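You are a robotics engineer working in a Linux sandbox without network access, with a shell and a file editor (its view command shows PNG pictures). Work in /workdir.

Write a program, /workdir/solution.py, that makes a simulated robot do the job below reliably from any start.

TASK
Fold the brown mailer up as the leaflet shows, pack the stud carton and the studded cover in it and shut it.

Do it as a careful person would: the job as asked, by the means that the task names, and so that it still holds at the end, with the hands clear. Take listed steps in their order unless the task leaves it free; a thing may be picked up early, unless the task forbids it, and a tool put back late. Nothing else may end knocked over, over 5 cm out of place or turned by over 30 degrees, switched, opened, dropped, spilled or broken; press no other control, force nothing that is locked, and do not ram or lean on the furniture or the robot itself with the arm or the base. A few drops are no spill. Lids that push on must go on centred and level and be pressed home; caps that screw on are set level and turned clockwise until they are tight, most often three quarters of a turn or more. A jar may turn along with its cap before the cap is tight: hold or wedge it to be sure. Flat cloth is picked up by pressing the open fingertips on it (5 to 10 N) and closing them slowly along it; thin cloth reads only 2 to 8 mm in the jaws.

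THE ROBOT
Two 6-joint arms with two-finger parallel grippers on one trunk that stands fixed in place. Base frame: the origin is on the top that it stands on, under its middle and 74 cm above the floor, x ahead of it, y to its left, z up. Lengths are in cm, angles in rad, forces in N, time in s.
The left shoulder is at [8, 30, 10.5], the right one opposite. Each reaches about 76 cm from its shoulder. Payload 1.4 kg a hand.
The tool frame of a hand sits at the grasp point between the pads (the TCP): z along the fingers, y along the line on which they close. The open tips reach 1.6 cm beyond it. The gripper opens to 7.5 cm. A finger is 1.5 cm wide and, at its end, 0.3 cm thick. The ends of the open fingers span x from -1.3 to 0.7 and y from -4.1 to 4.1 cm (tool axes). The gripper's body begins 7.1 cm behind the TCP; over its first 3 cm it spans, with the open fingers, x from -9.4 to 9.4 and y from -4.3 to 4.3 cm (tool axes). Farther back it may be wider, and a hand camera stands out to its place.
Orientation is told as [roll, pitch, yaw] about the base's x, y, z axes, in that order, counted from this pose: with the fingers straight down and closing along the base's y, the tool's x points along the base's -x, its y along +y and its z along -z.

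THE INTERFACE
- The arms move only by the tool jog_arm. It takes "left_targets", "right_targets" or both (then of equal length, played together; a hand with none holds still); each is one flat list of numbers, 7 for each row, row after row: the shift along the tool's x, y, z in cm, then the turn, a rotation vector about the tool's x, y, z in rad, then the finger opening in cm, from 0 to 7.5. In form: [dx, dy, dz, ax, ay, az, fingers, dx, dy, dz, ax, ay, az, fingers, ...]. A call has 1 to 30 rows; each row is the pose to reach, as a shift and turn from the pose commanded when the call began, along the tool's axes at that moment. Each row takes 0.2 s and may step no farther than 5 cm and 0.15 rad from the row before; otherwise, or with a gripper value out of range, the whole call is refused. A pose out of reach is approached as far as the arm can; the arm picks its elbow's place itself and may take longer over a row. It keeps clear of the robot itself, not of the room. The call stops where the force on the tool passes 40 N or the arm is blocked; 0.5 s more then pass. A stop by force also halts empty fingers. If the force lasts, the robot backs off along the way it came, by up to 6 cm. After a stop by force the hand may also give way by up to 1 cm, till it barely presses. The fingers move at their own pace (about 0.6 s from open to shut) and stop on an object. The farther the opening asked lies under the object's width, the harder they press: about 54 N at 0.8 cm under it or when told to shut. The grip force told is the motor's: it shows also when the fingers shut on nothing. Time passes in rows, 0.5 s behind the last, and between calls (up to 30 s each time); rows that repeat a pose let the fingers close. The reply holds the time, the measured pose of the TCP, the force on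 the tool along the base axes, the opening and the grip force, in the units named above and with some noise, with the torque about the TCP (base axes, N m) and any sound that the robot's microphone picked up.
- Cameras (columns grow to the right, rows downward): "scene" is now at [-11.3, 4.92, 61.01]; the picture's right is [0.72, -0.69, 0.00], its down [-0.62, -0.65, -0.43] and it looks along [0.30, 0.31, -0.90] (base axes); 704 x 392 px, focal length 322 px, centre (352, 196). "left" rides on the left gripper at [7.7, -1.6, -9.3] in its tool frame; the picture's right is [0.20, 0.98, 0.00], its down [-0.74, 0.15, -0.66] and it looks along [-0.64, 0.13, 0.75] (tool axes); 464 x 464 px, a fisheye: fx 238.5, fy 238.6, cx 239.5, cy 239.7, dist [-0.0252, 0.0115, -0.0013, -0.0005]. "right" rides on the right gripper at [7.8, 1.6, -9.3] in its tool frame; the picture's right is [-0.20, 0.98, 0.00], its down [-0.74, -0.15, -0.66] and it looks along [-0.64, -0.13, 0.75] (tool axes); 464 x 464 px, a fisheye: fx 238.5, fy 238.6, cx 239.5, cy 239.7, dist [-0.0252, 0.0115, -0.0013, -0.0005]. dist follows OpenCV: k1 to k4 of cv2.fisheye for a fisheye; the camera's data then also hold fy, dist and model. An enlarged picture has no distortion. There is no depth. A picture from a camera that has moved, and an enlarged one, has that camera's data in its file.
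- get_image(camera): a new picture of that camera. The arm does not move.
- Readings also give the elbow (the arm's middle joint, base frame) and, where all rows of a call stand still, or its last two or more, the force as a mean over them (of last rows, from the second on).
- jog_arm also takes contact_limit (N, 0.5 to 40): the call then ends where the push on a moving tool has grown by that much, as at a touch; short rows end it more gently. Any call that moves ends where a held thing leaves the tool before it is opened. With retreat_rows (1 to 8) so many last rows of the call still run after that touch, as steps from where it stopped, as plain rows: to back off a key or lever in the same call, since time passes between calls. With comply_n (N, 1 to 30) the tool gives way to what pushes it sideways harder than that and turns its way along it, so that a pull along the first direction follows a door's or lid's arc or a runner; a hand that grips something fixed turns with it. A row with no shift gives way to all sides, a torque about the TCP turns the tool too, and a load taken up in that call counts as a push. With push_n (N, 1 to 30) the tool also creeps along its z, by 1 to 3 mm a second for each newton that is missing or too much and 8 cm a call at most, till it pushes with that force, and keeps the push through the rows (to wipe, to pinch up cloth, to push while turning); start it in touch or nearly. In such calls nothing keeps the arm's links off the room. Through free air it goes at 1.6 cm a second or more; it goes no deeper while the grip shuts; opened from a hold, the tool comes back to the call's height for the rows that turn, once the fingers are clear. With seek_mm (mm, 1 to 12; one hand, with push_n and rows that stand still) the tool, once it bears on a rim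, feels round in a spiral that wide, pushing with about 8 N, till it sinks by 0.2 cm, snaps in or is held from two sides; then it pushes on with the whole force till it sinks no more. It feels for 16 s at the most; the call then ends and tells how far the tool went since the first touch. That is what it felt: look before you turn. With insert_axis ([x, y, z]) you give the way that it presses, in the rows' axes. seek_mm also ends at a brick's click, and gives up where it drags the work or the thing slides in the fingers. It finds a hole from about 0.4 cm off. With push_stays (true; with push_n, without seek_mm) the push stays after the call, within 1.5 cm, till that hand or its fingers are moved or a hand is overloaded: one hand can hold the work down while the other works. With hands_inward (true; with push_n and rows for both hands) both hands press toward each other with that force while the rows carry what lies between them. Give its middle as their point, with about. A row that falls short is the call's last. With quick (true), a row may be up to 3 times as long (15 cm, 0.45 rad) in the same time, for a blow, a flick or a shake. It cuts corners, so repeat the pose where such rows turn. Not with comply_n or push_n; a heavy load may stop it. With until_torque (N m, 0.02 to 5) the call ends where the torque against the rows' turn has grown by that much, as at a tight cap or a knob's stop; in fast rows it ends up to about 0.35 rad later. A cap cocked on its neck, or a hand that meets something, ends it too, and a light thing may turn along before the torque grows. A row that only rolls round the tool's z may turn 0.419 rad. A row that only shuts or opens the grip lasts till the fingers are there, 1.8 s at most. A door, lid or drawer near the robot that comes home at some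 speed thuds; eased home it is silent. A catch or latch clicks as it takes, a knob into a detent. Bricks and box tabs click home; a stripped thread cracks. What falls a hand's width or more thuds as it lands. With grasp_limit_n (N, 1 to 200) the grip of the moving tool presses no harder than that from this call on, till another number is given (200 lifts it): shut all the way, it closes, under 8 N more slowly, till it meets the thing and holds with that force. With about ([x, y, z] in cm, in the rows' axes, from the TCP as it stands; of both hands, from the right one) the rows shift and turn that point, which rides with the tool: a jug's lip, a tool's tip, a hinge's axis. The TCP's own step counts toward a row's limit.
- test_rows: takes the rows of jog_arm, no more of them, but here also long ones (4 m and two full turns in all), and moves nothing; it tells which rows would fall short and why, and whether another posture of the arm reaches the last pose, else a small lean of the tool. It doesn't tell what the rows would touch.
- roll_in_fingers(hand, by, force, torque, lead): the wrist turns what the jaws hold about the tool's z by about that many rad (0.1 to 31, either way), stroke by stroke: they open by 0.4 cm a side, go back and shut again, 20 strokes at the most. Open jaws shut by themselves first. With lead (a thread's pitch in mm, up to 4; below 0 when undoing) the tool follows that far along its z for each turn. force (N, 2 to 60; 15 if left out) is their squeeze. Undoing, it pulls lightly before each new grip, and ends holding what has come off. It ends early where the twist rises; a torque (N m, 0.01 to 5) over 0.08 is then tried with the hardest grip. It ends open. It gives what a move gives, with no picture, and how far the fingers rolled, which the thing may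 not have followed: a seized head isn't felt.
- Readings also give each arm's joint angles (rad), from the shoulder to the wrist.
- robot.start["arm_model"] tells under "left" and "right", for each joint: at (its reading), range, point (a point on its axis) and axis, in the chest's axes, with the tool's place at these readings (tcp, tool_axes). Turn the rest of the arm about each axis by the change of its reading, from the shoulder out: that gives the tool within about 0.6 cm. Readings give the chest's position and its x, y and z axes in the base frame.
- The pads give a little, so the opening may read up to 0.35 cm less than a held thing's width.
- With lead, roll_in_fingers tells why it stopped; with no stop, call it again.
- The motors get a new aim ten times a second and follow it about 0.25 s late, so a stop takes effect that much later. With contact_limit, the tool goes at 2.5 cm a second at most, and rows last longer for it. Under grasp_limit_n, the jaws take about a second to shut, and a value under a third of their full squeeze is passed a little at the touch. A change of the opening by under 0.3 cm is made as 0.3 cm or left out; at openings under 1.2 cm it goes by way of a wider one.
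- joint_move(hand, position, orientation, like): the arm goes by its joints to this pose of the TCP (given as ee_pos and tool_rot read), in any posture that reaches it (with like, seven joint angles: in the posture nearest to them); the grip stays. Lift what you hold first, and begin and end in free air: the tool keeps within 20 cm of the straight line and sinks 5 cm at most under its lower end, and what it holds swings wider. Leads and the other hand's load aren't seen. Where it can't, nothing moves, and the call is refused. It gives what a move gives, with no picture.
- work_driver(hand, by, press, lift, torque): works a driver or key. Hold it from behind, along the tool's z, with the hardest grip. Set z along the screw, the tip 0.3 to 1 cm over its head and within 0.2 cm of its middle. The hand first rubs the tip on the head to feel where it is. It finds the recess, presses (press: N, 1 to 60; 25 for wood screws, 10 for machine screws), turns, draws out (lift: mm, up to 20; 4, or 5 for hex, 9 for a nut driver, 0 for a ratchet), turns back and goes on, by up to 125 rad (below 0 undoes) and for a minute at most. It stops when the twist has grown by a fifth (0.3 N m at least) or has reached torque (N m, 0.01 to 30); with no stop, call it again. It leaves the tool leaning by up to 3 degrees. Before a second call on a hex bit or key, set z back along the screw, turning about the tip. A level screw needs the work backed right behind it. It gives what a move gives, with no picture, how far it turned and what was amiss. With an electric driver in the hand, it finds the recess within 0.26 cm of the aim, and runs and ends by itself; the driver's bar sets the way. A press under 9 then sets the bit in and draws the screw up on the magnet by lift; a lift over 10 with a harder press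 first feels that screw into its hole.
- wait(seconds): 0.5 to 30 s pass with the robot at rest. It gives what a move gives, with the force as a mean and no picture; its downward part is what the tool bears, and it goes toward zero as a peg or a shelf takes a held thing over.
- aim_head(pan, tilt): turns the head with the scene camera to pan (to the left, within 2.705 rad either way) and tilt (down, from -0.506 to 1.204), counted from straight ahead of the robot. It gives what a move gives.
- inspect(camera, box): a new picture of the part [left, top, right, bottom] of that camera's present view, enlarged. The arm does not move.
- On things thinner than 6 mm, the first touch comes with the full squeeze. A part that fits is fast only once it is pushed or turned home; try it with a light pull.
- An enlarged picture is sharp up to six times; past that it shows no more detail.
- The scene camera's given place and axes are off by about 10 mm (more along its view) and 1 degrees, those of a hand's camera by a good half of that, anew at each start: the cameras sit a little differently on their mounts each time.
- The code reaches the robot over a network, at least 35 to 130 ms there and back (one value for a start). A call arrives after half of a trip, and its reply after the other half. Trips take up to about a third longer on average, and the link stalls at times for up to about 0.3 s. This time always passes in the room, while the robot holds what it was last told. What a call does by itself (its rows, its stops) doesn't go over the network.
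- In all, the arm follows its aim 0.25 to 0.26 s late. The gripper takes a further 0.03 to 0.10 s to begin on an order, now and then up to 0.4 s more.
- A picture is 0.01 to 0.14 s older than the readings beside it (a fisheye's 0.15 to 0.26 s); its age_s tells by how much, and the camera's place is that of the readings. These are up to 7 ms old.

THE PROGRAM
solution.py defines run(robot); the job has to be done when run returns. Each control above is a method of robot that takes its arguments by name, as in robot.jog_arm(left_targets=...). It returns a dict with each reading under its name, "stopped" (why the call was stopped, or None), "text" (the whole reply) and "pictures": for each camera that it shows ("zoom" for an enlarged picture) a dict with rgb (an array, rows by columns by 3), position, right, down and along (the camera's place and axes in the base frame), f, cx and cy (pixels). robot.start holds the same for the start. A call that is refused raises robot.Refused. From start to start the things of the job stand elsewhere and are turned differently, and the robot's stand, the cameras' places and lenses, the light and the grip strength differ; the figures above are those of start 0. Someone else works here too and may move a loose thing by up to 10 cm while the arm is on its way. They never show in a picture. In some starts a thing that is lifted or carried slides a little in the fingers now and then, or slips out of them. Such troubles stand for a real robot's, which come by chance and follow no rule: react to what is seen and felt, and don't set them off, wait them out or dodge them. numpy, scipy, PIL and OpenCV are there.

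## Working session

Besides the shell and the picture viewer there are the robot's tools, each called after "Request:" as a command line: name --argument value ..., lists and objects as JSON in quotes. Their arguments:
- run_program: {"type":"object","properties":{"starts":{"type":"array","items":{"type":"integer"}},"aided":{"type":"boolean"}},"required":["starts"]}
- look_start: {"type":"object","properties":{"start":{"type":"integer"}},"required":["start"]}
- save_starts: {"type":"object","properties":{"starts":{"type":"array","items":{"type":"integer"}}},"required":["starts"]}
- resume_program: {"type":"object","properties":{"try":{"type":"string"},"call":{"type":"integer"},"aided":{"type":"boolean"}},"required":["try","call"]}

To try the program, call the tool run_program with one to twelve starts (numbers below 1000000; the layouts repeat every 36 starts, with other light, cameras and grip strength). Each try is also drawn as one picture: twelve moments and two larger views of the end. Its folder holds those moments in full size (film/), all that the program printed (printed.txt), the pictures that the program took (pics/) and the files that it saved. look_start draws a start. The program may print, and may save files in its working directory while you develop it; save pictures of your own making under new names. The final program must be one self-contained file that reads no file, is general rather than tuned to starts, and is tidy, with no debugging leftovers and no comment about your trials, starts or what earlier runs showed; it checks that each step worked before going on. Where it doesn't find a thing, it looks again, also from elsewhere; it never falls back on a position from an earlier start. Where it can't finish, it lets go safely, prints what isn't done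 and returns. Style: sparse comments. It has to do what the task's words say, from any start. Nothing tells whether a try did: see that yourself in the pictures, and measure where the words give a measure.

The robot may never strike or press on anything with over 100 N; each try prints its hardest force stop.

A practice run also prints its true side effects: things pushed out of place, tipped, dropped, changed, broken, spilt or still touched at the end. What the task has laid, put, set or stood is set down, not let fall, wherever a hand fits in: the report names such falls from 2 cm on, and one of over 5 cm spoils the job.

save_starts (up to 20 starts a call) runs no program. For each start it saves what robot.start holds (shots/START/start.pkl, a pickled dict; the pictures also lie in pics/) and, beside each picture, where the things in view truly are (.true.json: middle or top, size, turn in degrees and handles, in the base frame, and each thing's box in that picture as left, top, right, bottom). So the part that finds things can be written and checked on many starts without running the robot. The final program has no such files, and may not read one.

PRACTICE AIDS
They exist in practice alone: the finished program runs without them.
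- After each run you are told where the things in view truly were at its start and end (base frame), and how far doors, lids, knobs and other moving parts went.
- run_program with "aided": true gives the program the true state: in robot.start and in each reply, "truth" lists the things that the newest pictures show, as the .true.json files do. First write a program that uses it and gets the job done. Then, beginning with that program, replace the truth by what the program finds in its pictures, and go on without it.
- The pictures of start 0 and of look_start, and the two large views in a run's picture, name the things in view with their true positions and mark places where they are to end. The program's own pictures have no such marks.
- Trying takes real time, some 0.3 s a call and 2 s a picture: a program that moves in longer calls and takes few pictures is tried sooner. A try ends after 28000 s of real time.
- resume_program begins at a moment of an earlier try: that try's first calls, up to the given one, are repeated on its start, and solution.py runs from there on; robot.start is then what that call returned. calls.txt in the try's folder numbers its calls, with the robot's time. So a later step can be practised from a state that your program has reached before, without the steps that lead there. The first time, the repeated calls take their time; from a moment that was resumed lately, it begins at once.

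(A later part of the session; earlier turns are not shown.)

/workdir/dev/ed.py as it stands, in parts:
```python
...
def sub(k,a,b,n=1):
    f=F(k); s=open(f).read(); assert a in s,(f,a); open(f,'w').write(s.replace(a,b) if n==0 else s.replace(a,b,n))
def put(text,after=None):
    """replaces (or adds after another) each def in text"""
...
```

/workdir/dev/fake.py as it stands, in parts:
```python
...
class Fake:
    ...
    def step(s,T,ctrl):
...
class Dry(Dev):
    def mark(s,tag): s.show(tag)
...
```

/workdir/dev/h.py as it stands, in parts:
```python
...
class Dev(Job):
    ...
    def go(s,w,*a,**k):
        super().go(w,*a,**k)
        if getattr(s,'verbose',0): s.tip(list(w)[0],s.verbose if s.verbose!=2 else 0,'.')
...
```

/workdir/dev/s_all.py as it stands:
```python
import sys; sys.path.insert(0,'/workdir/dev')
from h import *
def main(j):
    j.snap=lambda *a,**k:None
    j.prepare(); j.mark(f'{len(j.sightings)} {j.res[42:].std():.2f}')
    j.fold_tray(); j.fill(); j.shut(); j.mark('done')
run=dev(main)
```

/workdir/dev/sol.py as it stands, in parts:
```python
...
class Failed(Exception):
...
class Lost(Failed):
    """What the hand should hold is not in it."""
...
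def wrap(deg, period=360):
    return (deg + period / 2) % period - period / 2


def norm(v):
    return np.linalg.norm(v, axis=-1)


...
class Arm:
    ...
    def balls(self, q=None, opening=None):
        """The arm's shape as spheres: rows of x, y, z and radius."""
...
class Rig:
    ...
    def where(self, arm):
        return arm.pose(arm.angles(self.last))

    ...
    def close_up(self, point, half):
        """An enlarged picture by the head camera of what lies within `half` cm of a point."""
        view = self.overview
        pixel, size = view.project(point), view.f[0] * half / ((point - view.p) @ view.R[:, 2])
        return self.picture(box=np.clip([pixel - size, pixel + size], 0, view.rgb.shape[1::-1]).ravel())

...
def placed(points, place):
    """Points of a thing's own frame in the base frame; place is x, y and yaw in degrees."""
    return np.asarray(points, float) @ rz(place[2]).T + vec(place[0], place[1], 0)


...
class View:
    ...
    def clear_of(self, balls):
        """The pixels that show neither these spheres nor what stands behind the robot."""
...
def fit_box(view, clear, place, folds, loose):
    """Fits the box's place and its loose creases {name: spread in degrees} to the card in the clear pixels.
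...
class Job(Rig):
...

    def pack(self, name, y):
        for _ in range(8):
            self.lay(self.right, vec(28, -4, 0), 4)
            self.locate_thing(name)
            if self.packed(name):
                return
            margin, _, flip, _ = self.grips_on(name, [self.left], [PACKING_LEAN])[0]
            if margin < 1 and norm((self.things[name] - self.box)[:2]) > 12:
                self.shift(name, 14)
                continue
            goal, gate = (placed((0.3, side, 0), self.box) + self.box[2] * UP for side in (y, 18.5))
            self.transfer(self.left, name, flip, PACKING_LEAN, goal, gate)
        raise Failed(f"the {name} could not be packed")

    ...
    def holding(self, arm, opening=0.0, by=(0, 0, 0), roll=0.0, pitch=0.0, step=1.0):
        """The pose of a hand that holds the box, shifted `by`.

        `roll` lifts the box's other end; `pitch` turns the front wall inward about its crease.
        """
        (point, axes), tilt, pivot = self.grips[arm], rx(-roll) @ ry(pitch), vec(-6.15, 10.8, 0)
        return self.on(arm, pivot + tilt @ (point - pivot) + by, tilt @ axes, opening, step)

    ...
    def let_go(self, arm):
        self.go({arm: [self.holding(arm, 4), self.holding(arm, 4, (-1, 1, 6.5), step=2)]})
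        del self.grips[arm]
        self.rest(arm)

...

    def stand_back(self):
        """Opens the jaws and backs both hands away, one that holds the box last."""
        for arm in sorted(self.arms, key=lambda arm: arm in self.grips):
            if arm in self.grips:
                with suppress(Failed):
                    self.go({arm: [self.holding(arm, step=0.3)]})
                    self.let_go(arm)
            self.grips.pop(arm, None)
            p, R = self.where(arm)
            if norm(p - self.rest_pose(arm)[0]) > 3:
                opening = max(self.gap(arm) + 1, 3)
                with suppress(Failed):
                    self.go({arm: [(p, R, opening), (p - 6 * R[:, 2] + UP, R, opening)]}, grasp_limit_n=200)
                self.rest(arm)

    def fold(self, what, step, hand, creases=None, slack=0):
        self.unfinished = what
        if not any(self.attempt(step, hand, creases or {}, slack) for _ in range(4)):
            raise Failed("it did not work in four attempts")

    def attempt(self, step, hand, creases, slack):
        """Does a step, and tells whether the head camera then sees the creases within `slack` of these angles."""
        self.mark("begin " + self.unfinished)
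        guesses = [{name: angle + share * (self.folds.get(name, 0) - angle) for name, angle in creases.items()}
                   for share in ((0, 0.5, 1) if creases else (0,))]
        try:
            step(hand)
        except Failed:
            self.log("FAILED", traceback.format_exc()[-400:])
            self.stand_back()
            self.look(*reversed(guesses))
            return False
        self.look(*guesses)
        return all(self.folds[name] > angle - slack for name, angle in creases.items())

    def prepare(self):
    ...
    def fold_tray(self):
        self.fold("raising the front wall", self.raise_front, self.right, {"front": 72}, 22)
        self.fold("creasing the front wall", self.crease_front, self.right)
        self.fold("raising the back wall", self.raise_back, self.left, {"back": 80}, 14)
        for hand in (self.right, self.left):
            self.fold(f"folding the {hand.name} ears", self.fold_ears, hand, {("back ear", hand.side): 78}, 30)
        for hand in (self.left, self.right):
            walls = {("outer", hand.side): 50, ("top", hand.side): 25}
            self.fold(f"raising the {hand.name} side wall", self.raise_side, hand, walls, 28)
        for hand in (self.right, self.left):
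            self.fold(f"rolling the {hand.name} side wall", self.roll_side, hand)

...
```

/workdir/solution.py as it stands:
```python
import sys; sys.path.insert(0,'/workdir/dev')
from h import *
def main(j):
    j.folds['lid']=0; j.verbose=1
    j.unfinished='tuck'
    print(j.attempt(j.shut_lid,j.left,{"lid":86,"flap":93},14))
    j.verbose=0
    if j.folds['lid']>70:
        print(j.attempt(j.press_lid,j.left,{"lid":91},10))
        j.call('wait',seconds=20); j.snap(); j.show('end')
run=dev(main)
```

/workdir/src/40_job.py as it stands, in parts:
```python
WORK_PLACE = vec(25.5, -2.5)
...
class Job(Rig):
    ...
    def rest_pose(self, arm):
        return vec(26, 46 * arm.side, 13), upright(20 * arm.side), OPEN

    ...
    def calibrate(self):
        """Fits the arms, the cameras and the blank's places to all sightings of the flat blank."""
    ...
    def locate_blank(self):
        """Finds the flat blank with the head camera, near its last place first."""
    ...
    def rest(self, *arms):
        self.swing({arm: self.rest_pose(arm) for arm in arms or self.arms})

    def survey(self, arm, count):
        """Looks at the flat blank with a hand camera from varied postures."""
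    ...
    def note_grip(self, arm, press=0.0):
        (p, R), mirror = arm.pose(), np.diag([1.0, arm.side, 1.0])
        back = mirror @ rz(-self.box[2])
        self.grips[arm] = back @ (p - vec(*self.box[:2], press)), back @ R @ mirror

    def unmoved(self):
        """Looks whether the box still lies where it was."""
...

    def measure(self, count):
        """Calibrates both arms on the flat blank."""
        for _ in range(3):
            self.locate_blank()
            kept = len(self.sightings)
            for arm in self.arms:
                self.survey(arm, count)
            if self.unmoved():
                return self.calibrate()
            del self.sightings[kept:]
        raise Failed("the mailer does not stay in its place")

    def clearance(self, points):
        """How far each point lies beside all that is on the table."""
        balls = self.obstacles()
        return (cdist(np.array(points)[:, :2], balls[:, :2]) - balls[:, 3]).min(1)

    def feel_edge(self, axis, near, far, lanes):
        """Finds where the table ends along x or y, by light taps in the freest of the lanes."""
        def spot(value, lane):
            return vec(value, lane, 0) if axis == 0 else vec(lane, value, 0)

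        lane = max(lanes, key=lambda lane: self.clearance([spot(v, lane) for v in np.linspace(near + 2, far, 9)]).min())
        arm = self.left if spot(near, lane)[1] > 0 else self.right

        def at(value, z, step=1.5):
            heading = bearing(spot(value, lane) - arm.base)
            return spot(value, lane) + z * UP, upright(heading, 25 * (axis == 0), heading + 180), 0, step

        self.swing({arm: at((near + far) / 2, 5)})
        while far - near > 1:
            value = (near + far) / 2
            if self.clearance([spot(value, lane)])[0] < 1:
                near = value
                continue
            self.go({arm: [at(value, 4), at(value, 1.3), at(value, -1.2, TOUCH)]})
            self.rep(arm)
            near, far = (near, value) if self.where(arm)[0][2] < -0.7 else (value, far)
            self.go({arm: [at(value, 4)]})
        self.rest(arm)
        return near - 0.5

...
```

View /workdir/viz/a.png

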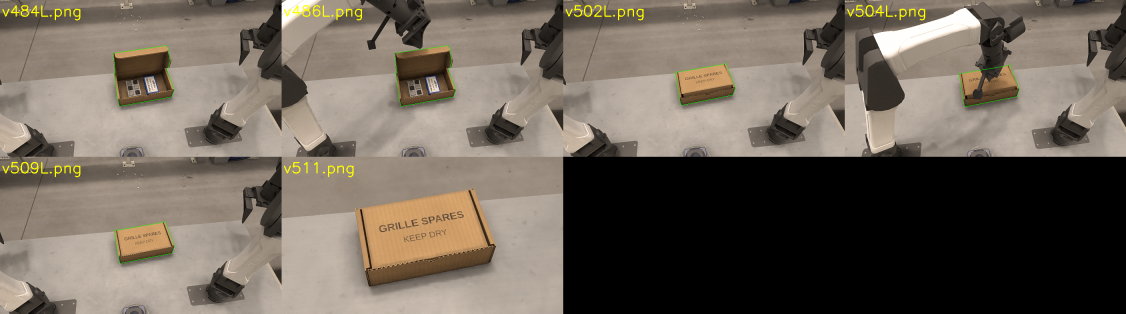

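```bash
cd /workdir; cat src/20_vision.py src/25_fit.py src/30_things.py; cat dev/ed.py; cat dev/last.sh; cat dev/lg.sh
```

```text
class View:
    """A picture with its camera; the columns of R are right, down and along."""

    def __init__(self, data, camera, reply):
        self.camera, self.reply = camera, reply
        self.rgb = np.asarray(data["rgb"])
        self.told = np.array(data["position"]), turn(turn_of(np.c_[data["right"], data["down"], data["along"]]))
        self.p, self.R = self.told
        self.f = vec(data["f"], data.get("fy", data["f"]))
        self.centre = vec(data["cx"], data["cy"])
        self.dist = np.array(data["dist"]) if data.get("model") == "fisheye" else None
        colour = self.rgb.astype(np.float32) + 4
        self.light = colour.mean(2)
        warmth = np.log(colour[..., 0] / colour[..., 2])
        grey = (self.light > 70) & (self.light < 245) & (np.abs(warmth) < 0.25)
        self.warmth = warmth - (np.median(warmth[grey]) if grey.sum() > 500 else 0)
        self.card = np.clip(self.warmth / 0.4, 0, 1) * np.clip((self.light - 40) / 60, 0, 1)

    def project(self, points, nudge=np.zeros(6)):
        local = (points - self.p - nudge[:3]) @ turn(nudge[3:]) @ self.R
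        if self.dist is None:
            scale = 1 / np.maximum(local[..., 2], 1e-3)
        else:
            radius = norm(local[..., :2])
            angle = np.arctan2(radius, local[..., 2])
            scale = angle * np.polyval(np.r_[self.dist[::-1], 1], angle ** 2) / np.maximum(radius, 1e-9)
        return self.centre + self.f * local[..., :2] * scale[..., None]

    def sees(self, pixels, margin=1):
        return np.all((pixels > margin) & (pixels < np.array(self.rgb.shape[1::-1]) - margin), -1)

    def clear_of(self, balls):
        """The pixels that show neither these spheres nor what stands behind the robot."""
        columns, rows = np.meshgrid(*map(np.arange, self.rgb.shape[1::-1]))
        rays = np.dstack([(np.dstack([columns, rows]) - self.centre) / self.f, np.ones(rows.shape)]) @ self.R.T
        clear = np.float32(self.p[0] - rays[..., 0] * self.p[2] / rays[..., 2] > -6)
        for ball, pixel in zip(balls, self.project(balls[:, :3])):
            offset = ball[:3] - self.p
            size = self.f[0] * (ball[3] + 0.7) * norm(offset) / max(offset @ self.R[:, 2], 10) ** 2
            cv2.circle(clear, np.int32(np.clip(pixel, -9999, 9999)), int(size), 0, -1)
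        return clear


def sample(image, pixels):
    grid = np.clip(pixels - 0.5, -9, 9999).astype(np.float32)
    return cv2.remap(image, grid[..., 0], grid[..., 1], cv2.INTER_LINEAR)


# Half of the blank's outline: X from the floor's middle toward the lid, Y sideways.
OUTLINE = np.array([
    (-12.28, 1.05), (-12.28, 10.52), (-12.05, 10.52), (-11.8, 13.74), (-10.46, 16.24), (-6.88, 16.24),
    (-6.48, 15.85), (-6.24, 16.0), (-6.24, 16.94), (-5.9, 16.94), (-5.67, 23.5), (-4.5, 23.5), (-4.3, 23.8),
    (-2.3, 23.8), (-2.1, 23.5), (2.1, 23.5), (2.3, 23.8), (4.3, 23.8), (4.5, 23.5), (5.67, 23.5), (5.9, 16.94),
    (6.24, 16.94), (6.24, 16.0), (6.48, 15.85), (6.88, 16.24), (10.46, 16.24), (11.8, 13.74), (12.0, 10.7),
    (12.4, 10.6), (12.75, 10.67), (13.35, 11.8), (14.25, 12.7), (15.9, 13.85), (17.65, 14.85), (21.8, 14.85),
    (23.62, 9.7), (24.26, 9.7), (24.4, 9.22), (27.5, 9.22), (28.6, 8.93), (29.4, 8.12), (29.7, 7.0), (29.7, 0)])
BLANK = np.vstack([OUTLINE, OUTLINE[::-1] * [1, -1]])


def rim_points(polygon, spacing=0.6):
    """Points along the longer sides of a clockwise polygon, with their outward normals."""
    points, normals = [], []
    for a, b in zip(polygon, polygon[1:]):
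        count, along = int(norm(b - a) / spacing), unit(b - a)
        points += [a + (b - a) * (i + 0.5) / count for i in range(count)]
        normals += [(-along[1], along[0])] * count
    return np.array(points), np.array(normals)


def find_blank(views):
    """Rough place of the flat blank by matching its shape in a plan view, and the match's quality."""
    xs, ys = np.arange(-40, 90.0), np.arange(-95, 95.0)
    ground = np.dstack([*np.meshgrid(xs, ys), np.full((len(ys), len(xs)), THICK)])
    votes = np.zeros(ground.shape[:2], np.float32)
    for view in views:
        pixels = view.project(ground)
        votes += (sample(view.light, pixels) > 70) * np.sign(sample(view.card, pixels) - 0.5)
    votes = np.clip(votes, -0.5, 1)
    best = 0, 0, None
    for yaw in range(0, 360, 3):
        shape = np.zeros((71, 71), np.uint8)
        corners = placed(lifted(BLANK), (35, 35, yaw))[:, :2]
        cv2.fillPoly(shape, [np.int32(corners * 16)], 1, shift=4)
        pattern = 2 * np.float32(shape) - cv2.dilate(shape, np.ones((7, 7), np.uint8))
        _, score, _, (i, j) = cv2.minMaxLoc(cv2.matchTemplate(votes, pattern / int(shape.sum()), cv2.TM_CCORR))
        if score > best[0]:
            visible = (votes[j:j + 71, i:i + 71][shape > 0] != 0).mean()
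            best = score, score / max(visible, 0.6), vec(xs[i + 35], ys[j + 35], yaw)
    return best[1:]


def card_edges(view, points, normals, nudge, reach):
    """Where the card ends in the picture, searched across each given piece of its edge."""
    pixels = view.project(points, nudge)
    along = unit(view.project(points + 0.05 * np.cross(normals, UP), nudge) - pixels)
    across = along[:, ::-1] * [1, -1]
    across *= np.sign(((view.project(points + 0.05 * normals, nudge) - pixels) * across).sum(1))[:, None]
    steps = np.arange(-reach - 3, reach + 3.01, 0.5)
    lines = pixels[:, None] + steps[:, None] * across[:, None]
    drop = cv2.filter2D(sample(view.card, lines), -1, np.float32([[1, 1, 1, 1, 0, -1, -1, -1, -1]]) / 4)[:, 6:-6]
    steps = steps[6:-6]
    score = drop * (sample(view.light, lines)[:, 12:] > 65) * (1 - 0.3 * np.abs(steps) / reach)
    rows, i = np.arange(len(points)), score.argmax(1)
    good = (score[rows, i] > 0.45) & (i > 0) & (i < len(steps) - 1)
    i = np.clip(i, 1, len(steps) - 2)
    a, b, c = drop[rows, i - 1], drop[rows, i], drop[rows, i + 1]
    offset = steps[i] + 0.5 * np.clip(0.5 * (a - c) / np.minimum(a - 2 * b + c, -1e-6), -1, 1)
    return pixels + offset[:, None] * across, across, good


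def sight_blank(view, place, reaches=(30, 20, 10, 5, 3, 3)):
    """The camera's pose in the flat blank's frame, with a weight matrix; None if it shows too little."""
    points, normals = rim_points(BLANK)
    points, normals = placed(lifted(points, THICK), place), lifted(normals) @ rz(place[2]).T
    points[:, 2] -= 0.6 * THICK * (((view.p - points) * normals).sum(1) > 0)
    nudge = np.zeros(6)
    for reach in reaches:
        found, across, good = card_edges(view, points, normals, nudge, reach)
        if good.sum() < 60:
            return None

        def misses(x):
            return np.r_[((view.project(points[good], x) - found[good]) * across[good]).sum(1),
                         x * np.repeat([0.1, 1], 3) * reach]

        fit = least_squares(misses, nudge, loss="cauchy", f_scale=max(0.5, reach / 6))
        nudge = fit.x
    if np.median(np.abs(fit.fun)) > 0.5:
        return None
    back = rz(-place[2])
    spread = np.linalg.inv(fit.jac.T @ fit.jac) + np.diag(np.repeat([0.04, 0.0015], 3) ** 2)
    weight = np.linalg.inv(np.linalg.cholesky(spread)) @ np.kron(np.eye(2), back.T)
    return back @ (view.p + nudge[:3] - vec(*place[:2], 0)), back @ turn(nudge[3:]) @ view.R, weight




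def silhouette(view, place, folds):
    """The pixels that the box covers in a view."""
    image, frames = np.zeros(view.light.shape, np.uint8), panel_frames(place, folds)
    for name, (*_, outline) in PANELS.items():
        R, t = frames[name]
        pixels = view.project(np.vstack([lifted(outline), lifted(outline, THICK)]) @ R.T + t) - 0.5
        cv2.fillConvexPoly(image, cv2.convexHull(np.int32(16 * pixels)), 1, shift=4)
    return np.float32(image)


def card_area(view):
    seen = np.uint8(cv2.blur(view.warmth, (3, 3)) > 0.28)
    return cv2.drawContours(seen, cv2.findContours(seen, cv2.RETR_EXTERNAL, cv2.CHAIN_APPROX_SIMPLE)[0], -1, 1, -1)


def fit_box(view, clear, place, folds, loose):
    """Fits the box's place and its loose creases {name: spread in degrees} to the card in the clear pixels.

    Returns the share of the box's area that stays unexplained, the place and the folds.
    """
    scale, firmness = np.r_[1, 1, 3, [4] * len(loose)], np.r_[0.02, 0.02, 0.02, 4 / vec(*loose.values())]

    def state(x):
        x = x * scale
        return place + x[:3], {**folds, **{name: folds.get(name, 0) + turned for name, turned in zip(loose, x[3:])}}

    def misses(x, blur):
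        image = (silhouette(view, *state(x)) - seen) * clear
        return cv2.GaussianBlur(cv2.resize(image, None, fx=0.25, fy=0.25, interpolation=cv2.INTER_AREA), (0, 0), blur).ravel()

    seen, x = card_area(view), np.zeros(len(scale))
    for blur in np.repeat([8, 4, 2, 1], 4):
        miss = misses(x, blur)
        J = np.array([misses(x + step, blur) - misses(x - step, blur) for step in 0.1 * blur * np.eye(len(x))]) / (0.2 * blur)
        x -= np.clip(np.linalg.solve(J @ J.T + np.diag(firmness ** 2 + 0.5), J @ miss + firmness ** 2 * x), -3, 3)
    return np.abs(misses(x, 1)).mean() / silhouette(view, *state(x)).mean(), *state(x)


THINGS = {"carton": vec(8.5, 5.0, 2.0), "cover": vec(7.8, 5.4, 1.7)}


def footprint(name, place):
    """Points all over a thing's top."""
    return placed(THINGS[name] * [(x, y, 1) for x in np.linspace(-0.5, 0.5, 5) for y in (-0.5, 0, 0.5)], place)


def thing_pattern(name, yaw, cell):
    """Plan of a thing's marks (the carton's blue rim, the cover's studs) and of the area that counts."""
    ticks = cell * np.arange(-int(5.2 / cell), int(5.2 / cell) + 1)
    spots = np.dstack(np.meshgrid(ticks, ticks)) @ rz(yaw)[:2, :2]

    def patch(middle, half):
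        return np.float32(np.clip(0.5 + (half - np.abs(spots - middle)).min(2) / (cell + 0.15), 0, 1))

    if name == "carton":
        return 1 - patch(0, (3.78, 2.05)), patch(0, (4.25, 2.5)).round()
    shade = -0.4 * patch(0, (3.9, 2.7))
    for x, y in [(0, 1.25), (2.5, -1.25), (-2.5, -1.25)]:
        shade += patch((x, y), 0.92) + 0.5 * (patch((x, -y), 0.97) - patch((x, -y), 0.8))
    return stud_marks(shade, cell), patch(0, (4.15, 2.95)).round()


def stud_marks(shade, cell):
    """Small dark patches and the run of edges, which both outlast shadows."""
    dark = cv2.morphologyEx(shade, cv2.MORPH_TOPHAT, np.ones((int(1.4 / cell) * 2 + 1,) * 2))
    slope = np.dot(np.dstack(np.gradient(cv2.GaussianBlur(shade, (0, 0), 0.08 / cell), cell)), [1, 1j]) ** 2
    edges = slope / (np.abs(slope) + 0.1)
    return cv2.GaussianBlur(np.float32(np.dstack([np.clip(2 * dark, 0, 1), edges.real, edges.imag])), (0, 0), 0.15 / cell)


def find_thing(view, name, middle, reach):
    """The best match for a thing within `reach` (x, y) of `middle`: its quality and place."""
    blue = np.clip(-view.warmth, 0, 0.8) * np.clip(view.rgb[..., 2] / np.float32(50), 0, 1)
    place, turns = vec(*middle[:2], 0), np.arange(0, 180 if name == "carton" else 360, 8)
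    for cell in (0.3, 0.08):
        xs, ys = (np.arange(m - r - 5.2, m + r + 5.2, cell) for m, r in zip(place, reach))
        pixels = view.project(np.dstack([*np.meshgrid(xs, ys), np.full((len(ys), len(xs)), THINGS[name][2])]))
        plan = sample(blue, pixels) if name == "carton" else stud_marks(sample(-np.log(view.light), pixels), cell)
        grain = np.random.default_rng(0).normal(0, 0.06, plan.shape)  # keeps faint texture from matching
        grain[~view.sees(pixels)] *= 10
        plan, score = np.float32(plan + grain), 0
        for yaw in place[2] + turns:
            pattern, area = thing_pattern(name, yaw, cell)
            _, best, _, (i, j) = cv2.minMaxLoc(cv2.matchTemplate(plan, pattern, cv2.TM_CCOEFF_NORMED, mask=area))
            if best > score:
                score, place = best, vec(xs[i + len(area) // 2], ys[j + len(area) // 2], yaw)
        reach, turns = (0.6, 0.6), np.arange(-7, 8)
    return score, place
import re,glob
def F(k): return glob.glob(f'/workdir/src/{k}*.py')[0] if k[0].isdigit() else '/workdir/'+k
def sub(k,a,b,n=1):
    f=F(k); s=open(f).read(); assert a in s,(f,a); open(f,'w').write(s.replace(a,b) if n==0 else s.replace(a,b,n))
def put(text,after=None):
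    """replaces (or adds after another) each def in text"""
    ind=re.match(r' *',text.lstrip('\n'))[0]
    for part in re.split(rf'\n+(?={ind}def )','\n'+text.strip('\n'))[1:]:
        name=re.search(r'def (\w+)',part)[1]
        for nm in (name,after):
            hit=[(f,m) for f in sorted(glob.glob('/workdir/src/*.py')) for m in [re.search(rf'^{ind}def {nm}\(.*\n(\n*{ind} +.*\n)*',open(f).read(),re.M)] if m]
            if hit:
                f,m=hit[0]; s=m.string
                open(f,'w').write(s[:m.start()]+part+'\n'+s[m.end():] if nm==name else s[:m.end()]+'\n'*(1 if ind else 2)+part+'\n'+s[m.end():]); break
        else: raise Exception(name)
        after=name
def drop(name,ind='    '):
    for f in glob.glob('/workdir/src/*.py'):
        s=open(f).read(); m=re.search(rf'\n+{ind}def {name}\(.*\n(\n*{ind} +.*\n)*',s)
        if m: open(f,'w').write(s[:m.start()]+'\n'+s[m.end():]); return
    raise Exception(name)
cd /workdir; n=$(ls runs | sort -V | tail -1 | cut -d_ -f1)
for d in runs/${n}_*; do echo "== $d"; tail -n ${T:-70} $d/log.txt | sed "s/  */ /g; s/ [lr][FB]E=\(7.\|90\)//g" | cut -c1-260; done
f=$(ls runs/${n}_*/v*.png 2>/dev/null); [ -n "$f" ] && python3 dev/mont.py viz/a.png ${1:-3} ${2:-0.6} $f; true
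# lg.sh run from count
sed -n "/^\[$2\]/,\$p" /workdir/runs/$1/log.txt | grep -a '^ *\[\|^sol' | grep -av '^\[[0-9]*\]     \[\|MARK begin\|(65\|(90\|(115\|(132\|Traceback' | sed 's/  */ /g; s/moved \[[^]]*\]//; s/ r[FB]E=7.//g;s/\[ /[/g' | head -$3 | cut -c1-${4:-175}
```

```bash
cd /workdir; python - <<'E'
import sys; sys.path.insert(0,'dev')
from ed import *
put('''
    def stand_back(self):
        """Opens the jaws and backs both hands away, one that holds the box last."""
        for arm in sorted(self.arms, key=lambda arm: arm in self.grips):
            if arm in self.grips:
                with suppress(Failed):
                    self.go({arm: [self.holding(arm, step=0.3)]})
                    self.let_go(arm)
            self.grips.pop(arm, None)
            for back, up in ((6, 1), (0, 5), (4, 0)):
                (p, R), opening = self.where(arm), max(self.gap(arm) + 1, 3)
                if norm(p - self.rest_pose(arm)[0]) > 3:
                    with suppress(Failed):
                        self.go({arm: [(p, R, opening), (p - back * R[:, 2] + up * UP, R, opening)]}, grasp_limit_n=200)
                    with suppress(Failed):
                        self.rest(arm)

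    def prepare(self):
        """Measures the robot and the table, clears the work area and lays the blank square in it."""
        self.rest()
        self.locate_blank()
        self.persist("measuring the arms", self.measure, 5)
        for name in THINGS:
            self.persist(f"finding the {name}", self.locate_thing, name)
        self.persist("feeling for the table's edges", self.feel_table, max(place[1] for place in self.things.values()))
        self.mark(f"table {self.table}")
        for name in sorted(THINGS, key=lambda name: -self.things[name][1]):
            self.persist(f"moving the {name} aside", self.park, name)
        self.persist("laying the mailer square", self.square_blank, WORK_PLACE)
        self.persist("measuring the arms", self.measure, 7)

    def fill(self):
        for name in THINGS:
            self.persist(f"packing the {name}", self.pack, name)
''')
put('''
    def feel_table(self, reach):
        """Finds the far edge, and the left one unless a thing that lies at y = reach shows it to be far off."""
        near = max(30, reach + 2.5)
        self.table = vec(self.feel_edge(0, 32, 54, range(-32, 33, 4)),
                         near if near > 42 else self.feel_edge(1, near, 44, range(22, 31, 2)))
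''',after='feel_edge')
sub('70','self.fold(','self.persist(',0)
sub('70','def fold(self, what, step, hand,','def persist(self, what, step, subject,')
sub('70','self.attempt(step, hand,','self.attempt(step, subject,')
sub('70','def attempt(self, step, hand,','def attempt(self, step, subject,')
sub('70','step(hand)','step(subject)')
sub('45','def pack(self, name, y):','def pack(self, name):')
sub('45','for side in (y, 18.5))','for side in (BERTHS[name], 18.5))')
sub('40','LEANS =','BERTHS = {"carton": -3.9, "cover": 3.9}  # y in the box\nLEANS =')
put('''
    def measure(self, count):
        """Calibrates both arms on the flat blank."""
        self.locate_blank()
        kept, still = len(self.sightings), False
        try:
            for arm in self.arms:
                self.survey(arm, count)
            still = self.unmoved()
        finally:
            if not still:
                del self.sightings[kept:]
        if not still:
            raise Lost("the mailer was moved")
        self.calibrate()

    def look(self, *guesses):
        """Follows the box with the head camera. Each guess holds creases as they may be now, the likeliest first."""
        def fit(guess, offset):
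            folds = {**self.folds, **guess}
            loose = {name: 6 for name in ("front", "back", "lid", "flap") if name in folds} | dict.fromkeys(guess, 40)
            misfit, *state = fit_box(view, clear, self.box + offset, folds, loose)
            return misfit * (1.5 if any(offset) else 1) + 0.003 * guesses.index(guess), *state

        middle = placed((4, 0, 2), self.box)
        if norm(middle - self.gaze) > 12:
            self.aim(middle)
        view = self.close_up(middle, 34)
        clear = view.clear_of(np.vstack([self.left.balls(), self.right.balls(), FOOT_BALLS]))
        self.seen = view, clear
        fits, guesses = [], guesses or [{}]
        for offset in SEARCH:
            fits += [fit(guess, offset) for guess in guesses]
            misfit, place, folds = min(fits, key=lambda result: result[0])
            if misfit < 0.1:
                break
        if misfit > 0.6:
            raise Failed("the mailer is out of sight")
        self.box, self.folds = vec(*place[:2], wrap(place[2])), folds
        for arm in self.grips:
            self.note_grip(arm)
        return misfit
''')
sub('40','LEANS =','SEARCH = [(0, 0, yaw) for yaw in (0, 40, -40, 80, -80)] + [(x, y, 0) for x in (-8, 8) for y in (-8, 8)]\nLEANS =')
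E
grep -n "def measure" -A16 src/40_job.py | head -5; cat dev/d.sh; cp dev/s_all.py solution.py; grep -n "def dry" -A25 dev/fake.py
```

```text
171:    def measure(self, count):
172-        """Calibrates both arms on the flat blank."""
173-        self.locate_blank()
174-        kept, still = len(self.sightings), False
175-        try:
cd /workdir; python dev/dry.py "$1" 2>&1 | sed 's/  */ /g; s/ [lr]\(OW\|IW\|WT\)=[0-9]*//g; s/ [lr][FB]E=..//g; s/F\[0, 0, 0\]//; s/ t=[0-9.]*//' | grep -v 'begin\|MOVED c\|File\|~~\|^$' | cut -c1-170
134:def dry(**k):
135-    r=Fake(homes=True,**k);r.every=.2;j=Dry(r);j.cheat();return r,j
136-TRAY=dict(FW=(89,89),BW=(89,90),**{c+n:(90,80) for c in'lr' for n in('FE','BE','OW','WT','IW')})
```

```bash
cd /workdir; python - <<'E'
import sys; sys.path.insert(0,'dev')
from ed import *
put('''
    def measure(self, count):
        """Calibrates both arms on the flat blank."""
        self.locate_blank()
        kept = len(self.sightings)
        for arm in self.arms:
            self.survey(arm, count)
        if not self.unmoved():
            del self.sightings[kept:]
            raise Lost("the mailer was moved")
        self.calibrate()
''')
import h
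E
cp dev/s_all.py solution.py; df -h /workdir | tail -1
```

```text
/dev/vda        252G  3.4G   78G   5% /
```

Request:
run_program --starts '[108,111,114,117,120,123,126,129,132,135,138,141]' --aided true

```text
start 108: the program ran to its end; ended at 338 s after 208 calls; force stops 1, the hardest at 40 N; side effects: spares box on the floor; picture: runs/089_start108/film.png
truly, at the start (base frame, cm): brown mailer middle [20.1, 1.5, 0.2], turned 77.0 degrees; stud carton middle [19.0, 47.0, 1.0], turned 67.0 degrees; brown mailer inside top [19.7, 1.6, 0.3], turned 77.0 degrees; studded cover middle [1.9, 53.4, 0.9], turned -77.0 degrees; brown mailer right inner wall middle [24.7, 21.6, 0.2], turned to 0.0 degrees (shut 90.0, open 0.0); brown mailer right front ear middle [31.9, 12.4, 0.2], turned to -0.0 degrees (shut 90.0, open 0.0); brown mailer right wall top middle [24.0, 18.4, 0.2], turned to 0.0 degrees (shut 90.0, open 0.0); brown mailer left front ear middle [26.0, -13.4, 0.2], turned to -0.0 degrees (shut 90.0, open 0.0); brown mailer right outer wall middle [23.2, 15.1, 0.2], turned to 0.0 degrees (shut 90.0, open 0.0); brown mailer left inner wall middle [15.5, -18.6, 0.2], turned to 0.0 degrees (shut 90.0, open 0.0); brown mailer left wall top middle [16.2, -15.3, 0.2], turned to 0.0 degrees (shut 90.0, open 0.0); brown mailer right back ear middle [14.2, 16.5, 0.2], turned to 0.0 degrees (shut 90.0, open 0.0); brown mailer left outer wall middle [17.0, -12.0, 0.2], turned to 0.0 degrees (shut 90.0, open 0.0); brown mailer front wall middle [29.0, -0.5, 0.2], turned to 0.0 degrees (shut 90.0, open 0.0); brown mailer right lid wing middle [4.9, 17.3, 0.2], turned to 0.0 degrees (shut 90.0, open 0.0); brown mailer left back ear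 middle [8.3, -9.3, 0.2], turned to 0.0 degrees (shut 90.0, open 0.0)
truly, at the end (base frame, cm): brown mailer middle [88.1, -5.4, -73.8], turned -91.0 degrees; stud carton middle [19.0, 47.0, 1.0], turned 67.0 degrees; studded cover middle [1.9, 53.4, 0.9], turned -77.0 degrees
truly, parts that move: brown mailer right inner wall turns from 90 (shut) to 0 (open) degrees: 0 at the start, 0 to 0 on the way, -0 at the end; brown mailer right front ear turns from 90 (shut) to 0 (open) degrees: -0 at the start, -0 to 0.9 on the way, 0.1 at the end; brown mailer right wall top turns from 90 (shut) to 0 (open) degrees: 0 at the start, 0 to 0.4 on the way, 0.3 at the end; brown mailer left front ear turns from 90 (shut) to 0 (open) degrees: -0 at the start, -5.7 to 0.1 on the way, 0.1 at the end; brown mailer right outer wall turns from 90 (shut) to 0 (open) degrees: 0 at the start, -0.2 to 1 on the way, -0.2 at the end; brown mailer left inner wall turns from 90 (shut) to 0 (open) degrees: 0 at the start, 0 to 0 on the way, -0 at the end; brown mailer left wall top turns from 90 (shut) to 0 (open) degrees: 0 at the start, 0 to 0.3 on the way, 0.3 at the end; brown mailer right back ear turns from 90 (shut) to 0 (open) degrees: 0 at the start, 0 to 1 on the way, 0.2 at the end

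start 111: the program ran to its end; ended at 1245 s after 593 calls; force stops 0; side effects: none; picture: runs/089_start111/film.png
truly, at the start (base frame, cm): brown mailer middle [23.9, -15.9, 0.2], turned 67.0 degrees; stud carton middle [19.2, 35.8, 1.0], turned 60.0 degrees; brown mailer inside top [23.5, -15.8, 0.3], turned 67.0 degrees; studded cover middle [22.1, 14.0, 0.9], turned 98.0 degrees; brown mailer front wall middle [32.3, -19.5, 0.2], turned to 0.0 degrees (shut 90.0, open 0.0); brown mailer left front ear middle [27.0, -31.6, 0.2], turned to -0.0 degrees (shut 90.0, open 0.0); brown mailer left outer wall middle [18.4, -28.7, 0.2], turned to 0.0 degrees (shut 90.0, open 0.0); brown mailer right front ear middle [37.4, -7.3, 0.2], turned to -0.0 degrees (shut 90.0, open 0.0); brown mailer left wall top middle [17.1, -31.8, 0.2], turned to 0.0 degrees (shut 90.0, open 0.0); brown mailer left inner wall middle [15.8, -34.9, 0.2], turned to 0.0 degrees (shut 90.0, open 0.0); brown mailer right outer wall middle [29.3, -3.1, 0.2], turned to 0.0 degrees (shut 90.0, open 0.0); brown mailer left back ear middle [10.3, -24.5, 0.2], turned to 0.0 degrees (shut 90.0, open 0.0); brown mailer back wall middle [15.4, -12.3, 0.2], turned to -0.0 degrees (shut 90.0, open 0.0); brown mailer right wall top middle [30.6, 0.0, 0.2], turned to 0.0 degrees (shut 90.0, open 0.0); brown mailer right inner wall middle [31.9, 3.1, 0.2], turned to 0.0 degrees (shut 90.0, open 0.0); brown mailer right back ear middle [20.7, -0.2, 0.2], turned to 0.0 degrees (shut 90.0, open 0.0)
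truly, at the end (base frame, cm): brown mailer middle [29.0, -6.1, 0.2], turned -84.0 degrees; studded cover middle [28.9, -1.8, 1.2], turned 6.0 degrees; brown mailer right wall top middle [30.1, -16.6, 6.3], turned to 80.0 degrees (shut 90.0, open 0.0); brown mailer right outer wall middle [30.1, -16.9, 3.2], turned to 89.6 degrees (shut 90.0, open 0.0); brown mailer right inner wall middle [30.1, -16.2, 3.4], turned to 99.2 degrees (shut 90.0, open 0.0); brown mailer lid middle [29.0, -6.1, 6.0], turned to 91.0 degrees (shut 90.0, open 0.0); brown mailer front wall middle [22.8, -6.8, 3.2], turned to 89.2 degrees (shut 90.0, open 0.0); brown mailer left wall top middle [27.9, 4.3, 6.3], turned to 80.9 degrees (shut 90.0, open 0.0); brown mailer left outer wall middle [27.9, 4.7, 3.2], turned to 89.6 degrees (shut 90.0, open 0.0); brown mailer left inner wall middle [27.9, 4.0, 3.4], turned to 98.3 degrees (shut 90.0, open 0.0); brown mailer back wall middle [35.0, -5.5, 3.2], turned to 91.2 degrees (shut 90.0, open 0.0); brown mailer left lid wing middle [28.0, 3.5, 3.8], turned to 91.2 degrees (shut 90.0, open 0.0)
truly, parts that move: brown mailer front wall turns from 90 (shut) to 0 (open) degrees: 0 at the start, 0 to 142.8 on the way, 89.2 at the end; brown mailer left front ear turns from 90 (shut) to 0 (open) degrees: -0 at the start, -14.7 to 145.7 on the way, 89.5 at the end; brown mailer left outer wall turns from 90 (shut) to 0 (open) degrees: 0 at the start, -5.1 to 92.7 on the way, 89.6 at the end; brown mailer right front ear turns from 90 (shut) to 0 (open) degrees: -0 at the start, -13.8 to 149.5 on the way, 89.5 at the end; brown mailer left wall top turns from 90 (shut) to 0 (open) degrees: 0 at the start, 0 to 99.6 on the way, 80.9 at the end;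 brown mailer left inner wall turns from 90 (shut) to 0 (open) degrees: 0 at the start, 0 to 111.8 on the way, 98.3 at the end; brown mailer right outer wall turns from 90 (shut) to 0 (open) degrees: 0 at the start, -0.2 to 95.4 on the way, 89.6 at the end; brown mailer left back ear turns from 90 (shut) to 0 (open) degrees: 0 at the start, -20.6 to 141.7 on the way, 89.6 at the end

start 114: the program ran to its end; ended at 1228 s after 570 calls; force stops 0; side effects: none; picture: runs/089_start114/film.png
truly, at the start (base frame, cm): brown mailer middle [28.5, -24.1, 0.2], turned 91.0 degrees; stud carton middle [6.6, 10.4, 1.0], turned -171.0 degrees; brown mailer inside top [28.1, -24.1, 0.3], turned 91.0 degrees; studded cover middle [18.7, 18.7, 0.9], turned 89.0 degrees; brown mailer front wall middle [37.7, -24.0, 0.2], turned to 0.0 degrees (shut 90.0, open 0.0); brown mailer left front ear middle [37.7, -37.2, 0.2], turned to -0.0 degrees (shut 90.0, open 0.0); brown mailer left outer wall middle [28.7, -38.0, 0.2], turned to 0.0 degrees (shut 90.0, open 0.0); brown mailer left wall top middle [28.7, -41.4, 0.2], turned to 0.0 degrees (shut 90.0, open 0.0); brown mailer right front ear middle [37.4, -10.8, 0.2], turned to -0.0 degrees (shut 90.0, open 0.0); brown mailer left inner wall middle [28.8, -44.7, 0.2], turned to 0.0 degrees (shut 90.0, open 0.0); brown mailer back wall middle [19.3, -24.2, 0.2], turned to -0.0 degrees (shut 90.0, open 0.0); brown mailer left back ear middle [19.6, -37.5, 0.2], turned to 0.0 degrees (shut 90.0, open 0.0); brown mailer right outer wall middle [28.3, -10.2, 0.2], turned to 0.0 degrees (shut 90.0, open 0.0); brown mailer right wall top middle [28.3, -6.8, 0.2], turned to 0.0 degrees (shut 90.0, open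 0.0); brown mailer right back ear middle [19.2, -11.0, 0.2], turned to 0.0 degrees (shut 90.0, open 0.0); brown mailer right inner wall middle [28.2, -3.5, 0.2], turned to 0.0 degrees (shut 90.0, open 0.0)
truly, at the end (base frame, cm): brown mailer middle [28.8, -4.7, 0.2], turned -82.0 degrees; studded cover middle [28.8, -0.6, 1.2], turned -172.0 degrees; brown mailer right wall top middle [30.2, -15.1, 6.3], turned to 78.8 degrees (shut 90.0, open 0.0); brown mailer right outer wall middle [30.3, -15.4, 3.2], turned to 89.7 degrees (shut 90.0, open 0.0); brown mailer right inner wall middle [30.2, -14.7, 3.4], turned to 100.4 degrees (shut 90.0, open 0.0); brown mailer left wall top middle [27.3, 5.7, 6.3], turned to 79.4 degrees (shut 90.0, open 0.0); brown mailer left outer wall middle [27.3, 6.0, 3.2], turned to 89.6 degrees (shut 90.0, open 0.0); brown mailer front wall middle [22.6, -5.6, 3.2], turned to 89.2 degrees (shut 90.0, open 0.0); brown mailer lid middle [28.8, -4.7, 6.0], turned to 91.0 degrees (shut 90.0, open 0.0); brown mailer left inner wall middle [27.4, 5.3, 3.4], turned to 99.8 degrees (shut 90.0, open 0.0); brown mailer left lid wing middle [27.4, 4.9, 3.8], turned to 91.1 degrees (shut 90.0, open 0.0); brown mailer back wall middle [34.8, -3.9, 3.2], turned to 91.2 degrees (shut 90.0, open 0.0)
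truly, parts that move: brown mailer front wall turns from 90 (shut) to 0 (open) degrees: 0 at the start, -0.3 to 140.6 on the way, 89.2 at the end; brown mailer left front ear turns from 90 (shut) to 0 (open) degrees: -0 at the start, -9.2 to 146.9 on the way, 89.5 at the end; brown mailer left outer wall turns from 90 (shut) to 0 (open) degrees: 0 at the start, -0.2 to 93.8 on the way, 89.6 at the end; brown mailer left wall top turns from 90 (shut) to 0 (open) degrees: 0 at the start, 0 to 99.5 on the way, 79.4 at the end; brown mailer right front ear turns from 90 (shut) to 0 (open) degrees: -0 at the start, -9.2 to 143.3 on the way, 89.6 at the end; brown mailer left inner wall turns from 90 (shut) to 0 (open) degrees: 0 at the start, 0 to 110.9 on the way, 99.8 at the end; brown mailer back wall turns from 90 (shut) to 0 (open) degrees: -0 at the start, -0.8 to 137.7 on the way, 91.2 at the end; brown mailer left back ear turns from 90 (shut) to 0 (open) degrees: 0 at the start, -21 to 145.7 on the way, 89.6 at the end

start 117: the program ran to its end; ended at 692 s after 344 calls; force stops 0; side effects: none; picture: runs/089_start117/film.png
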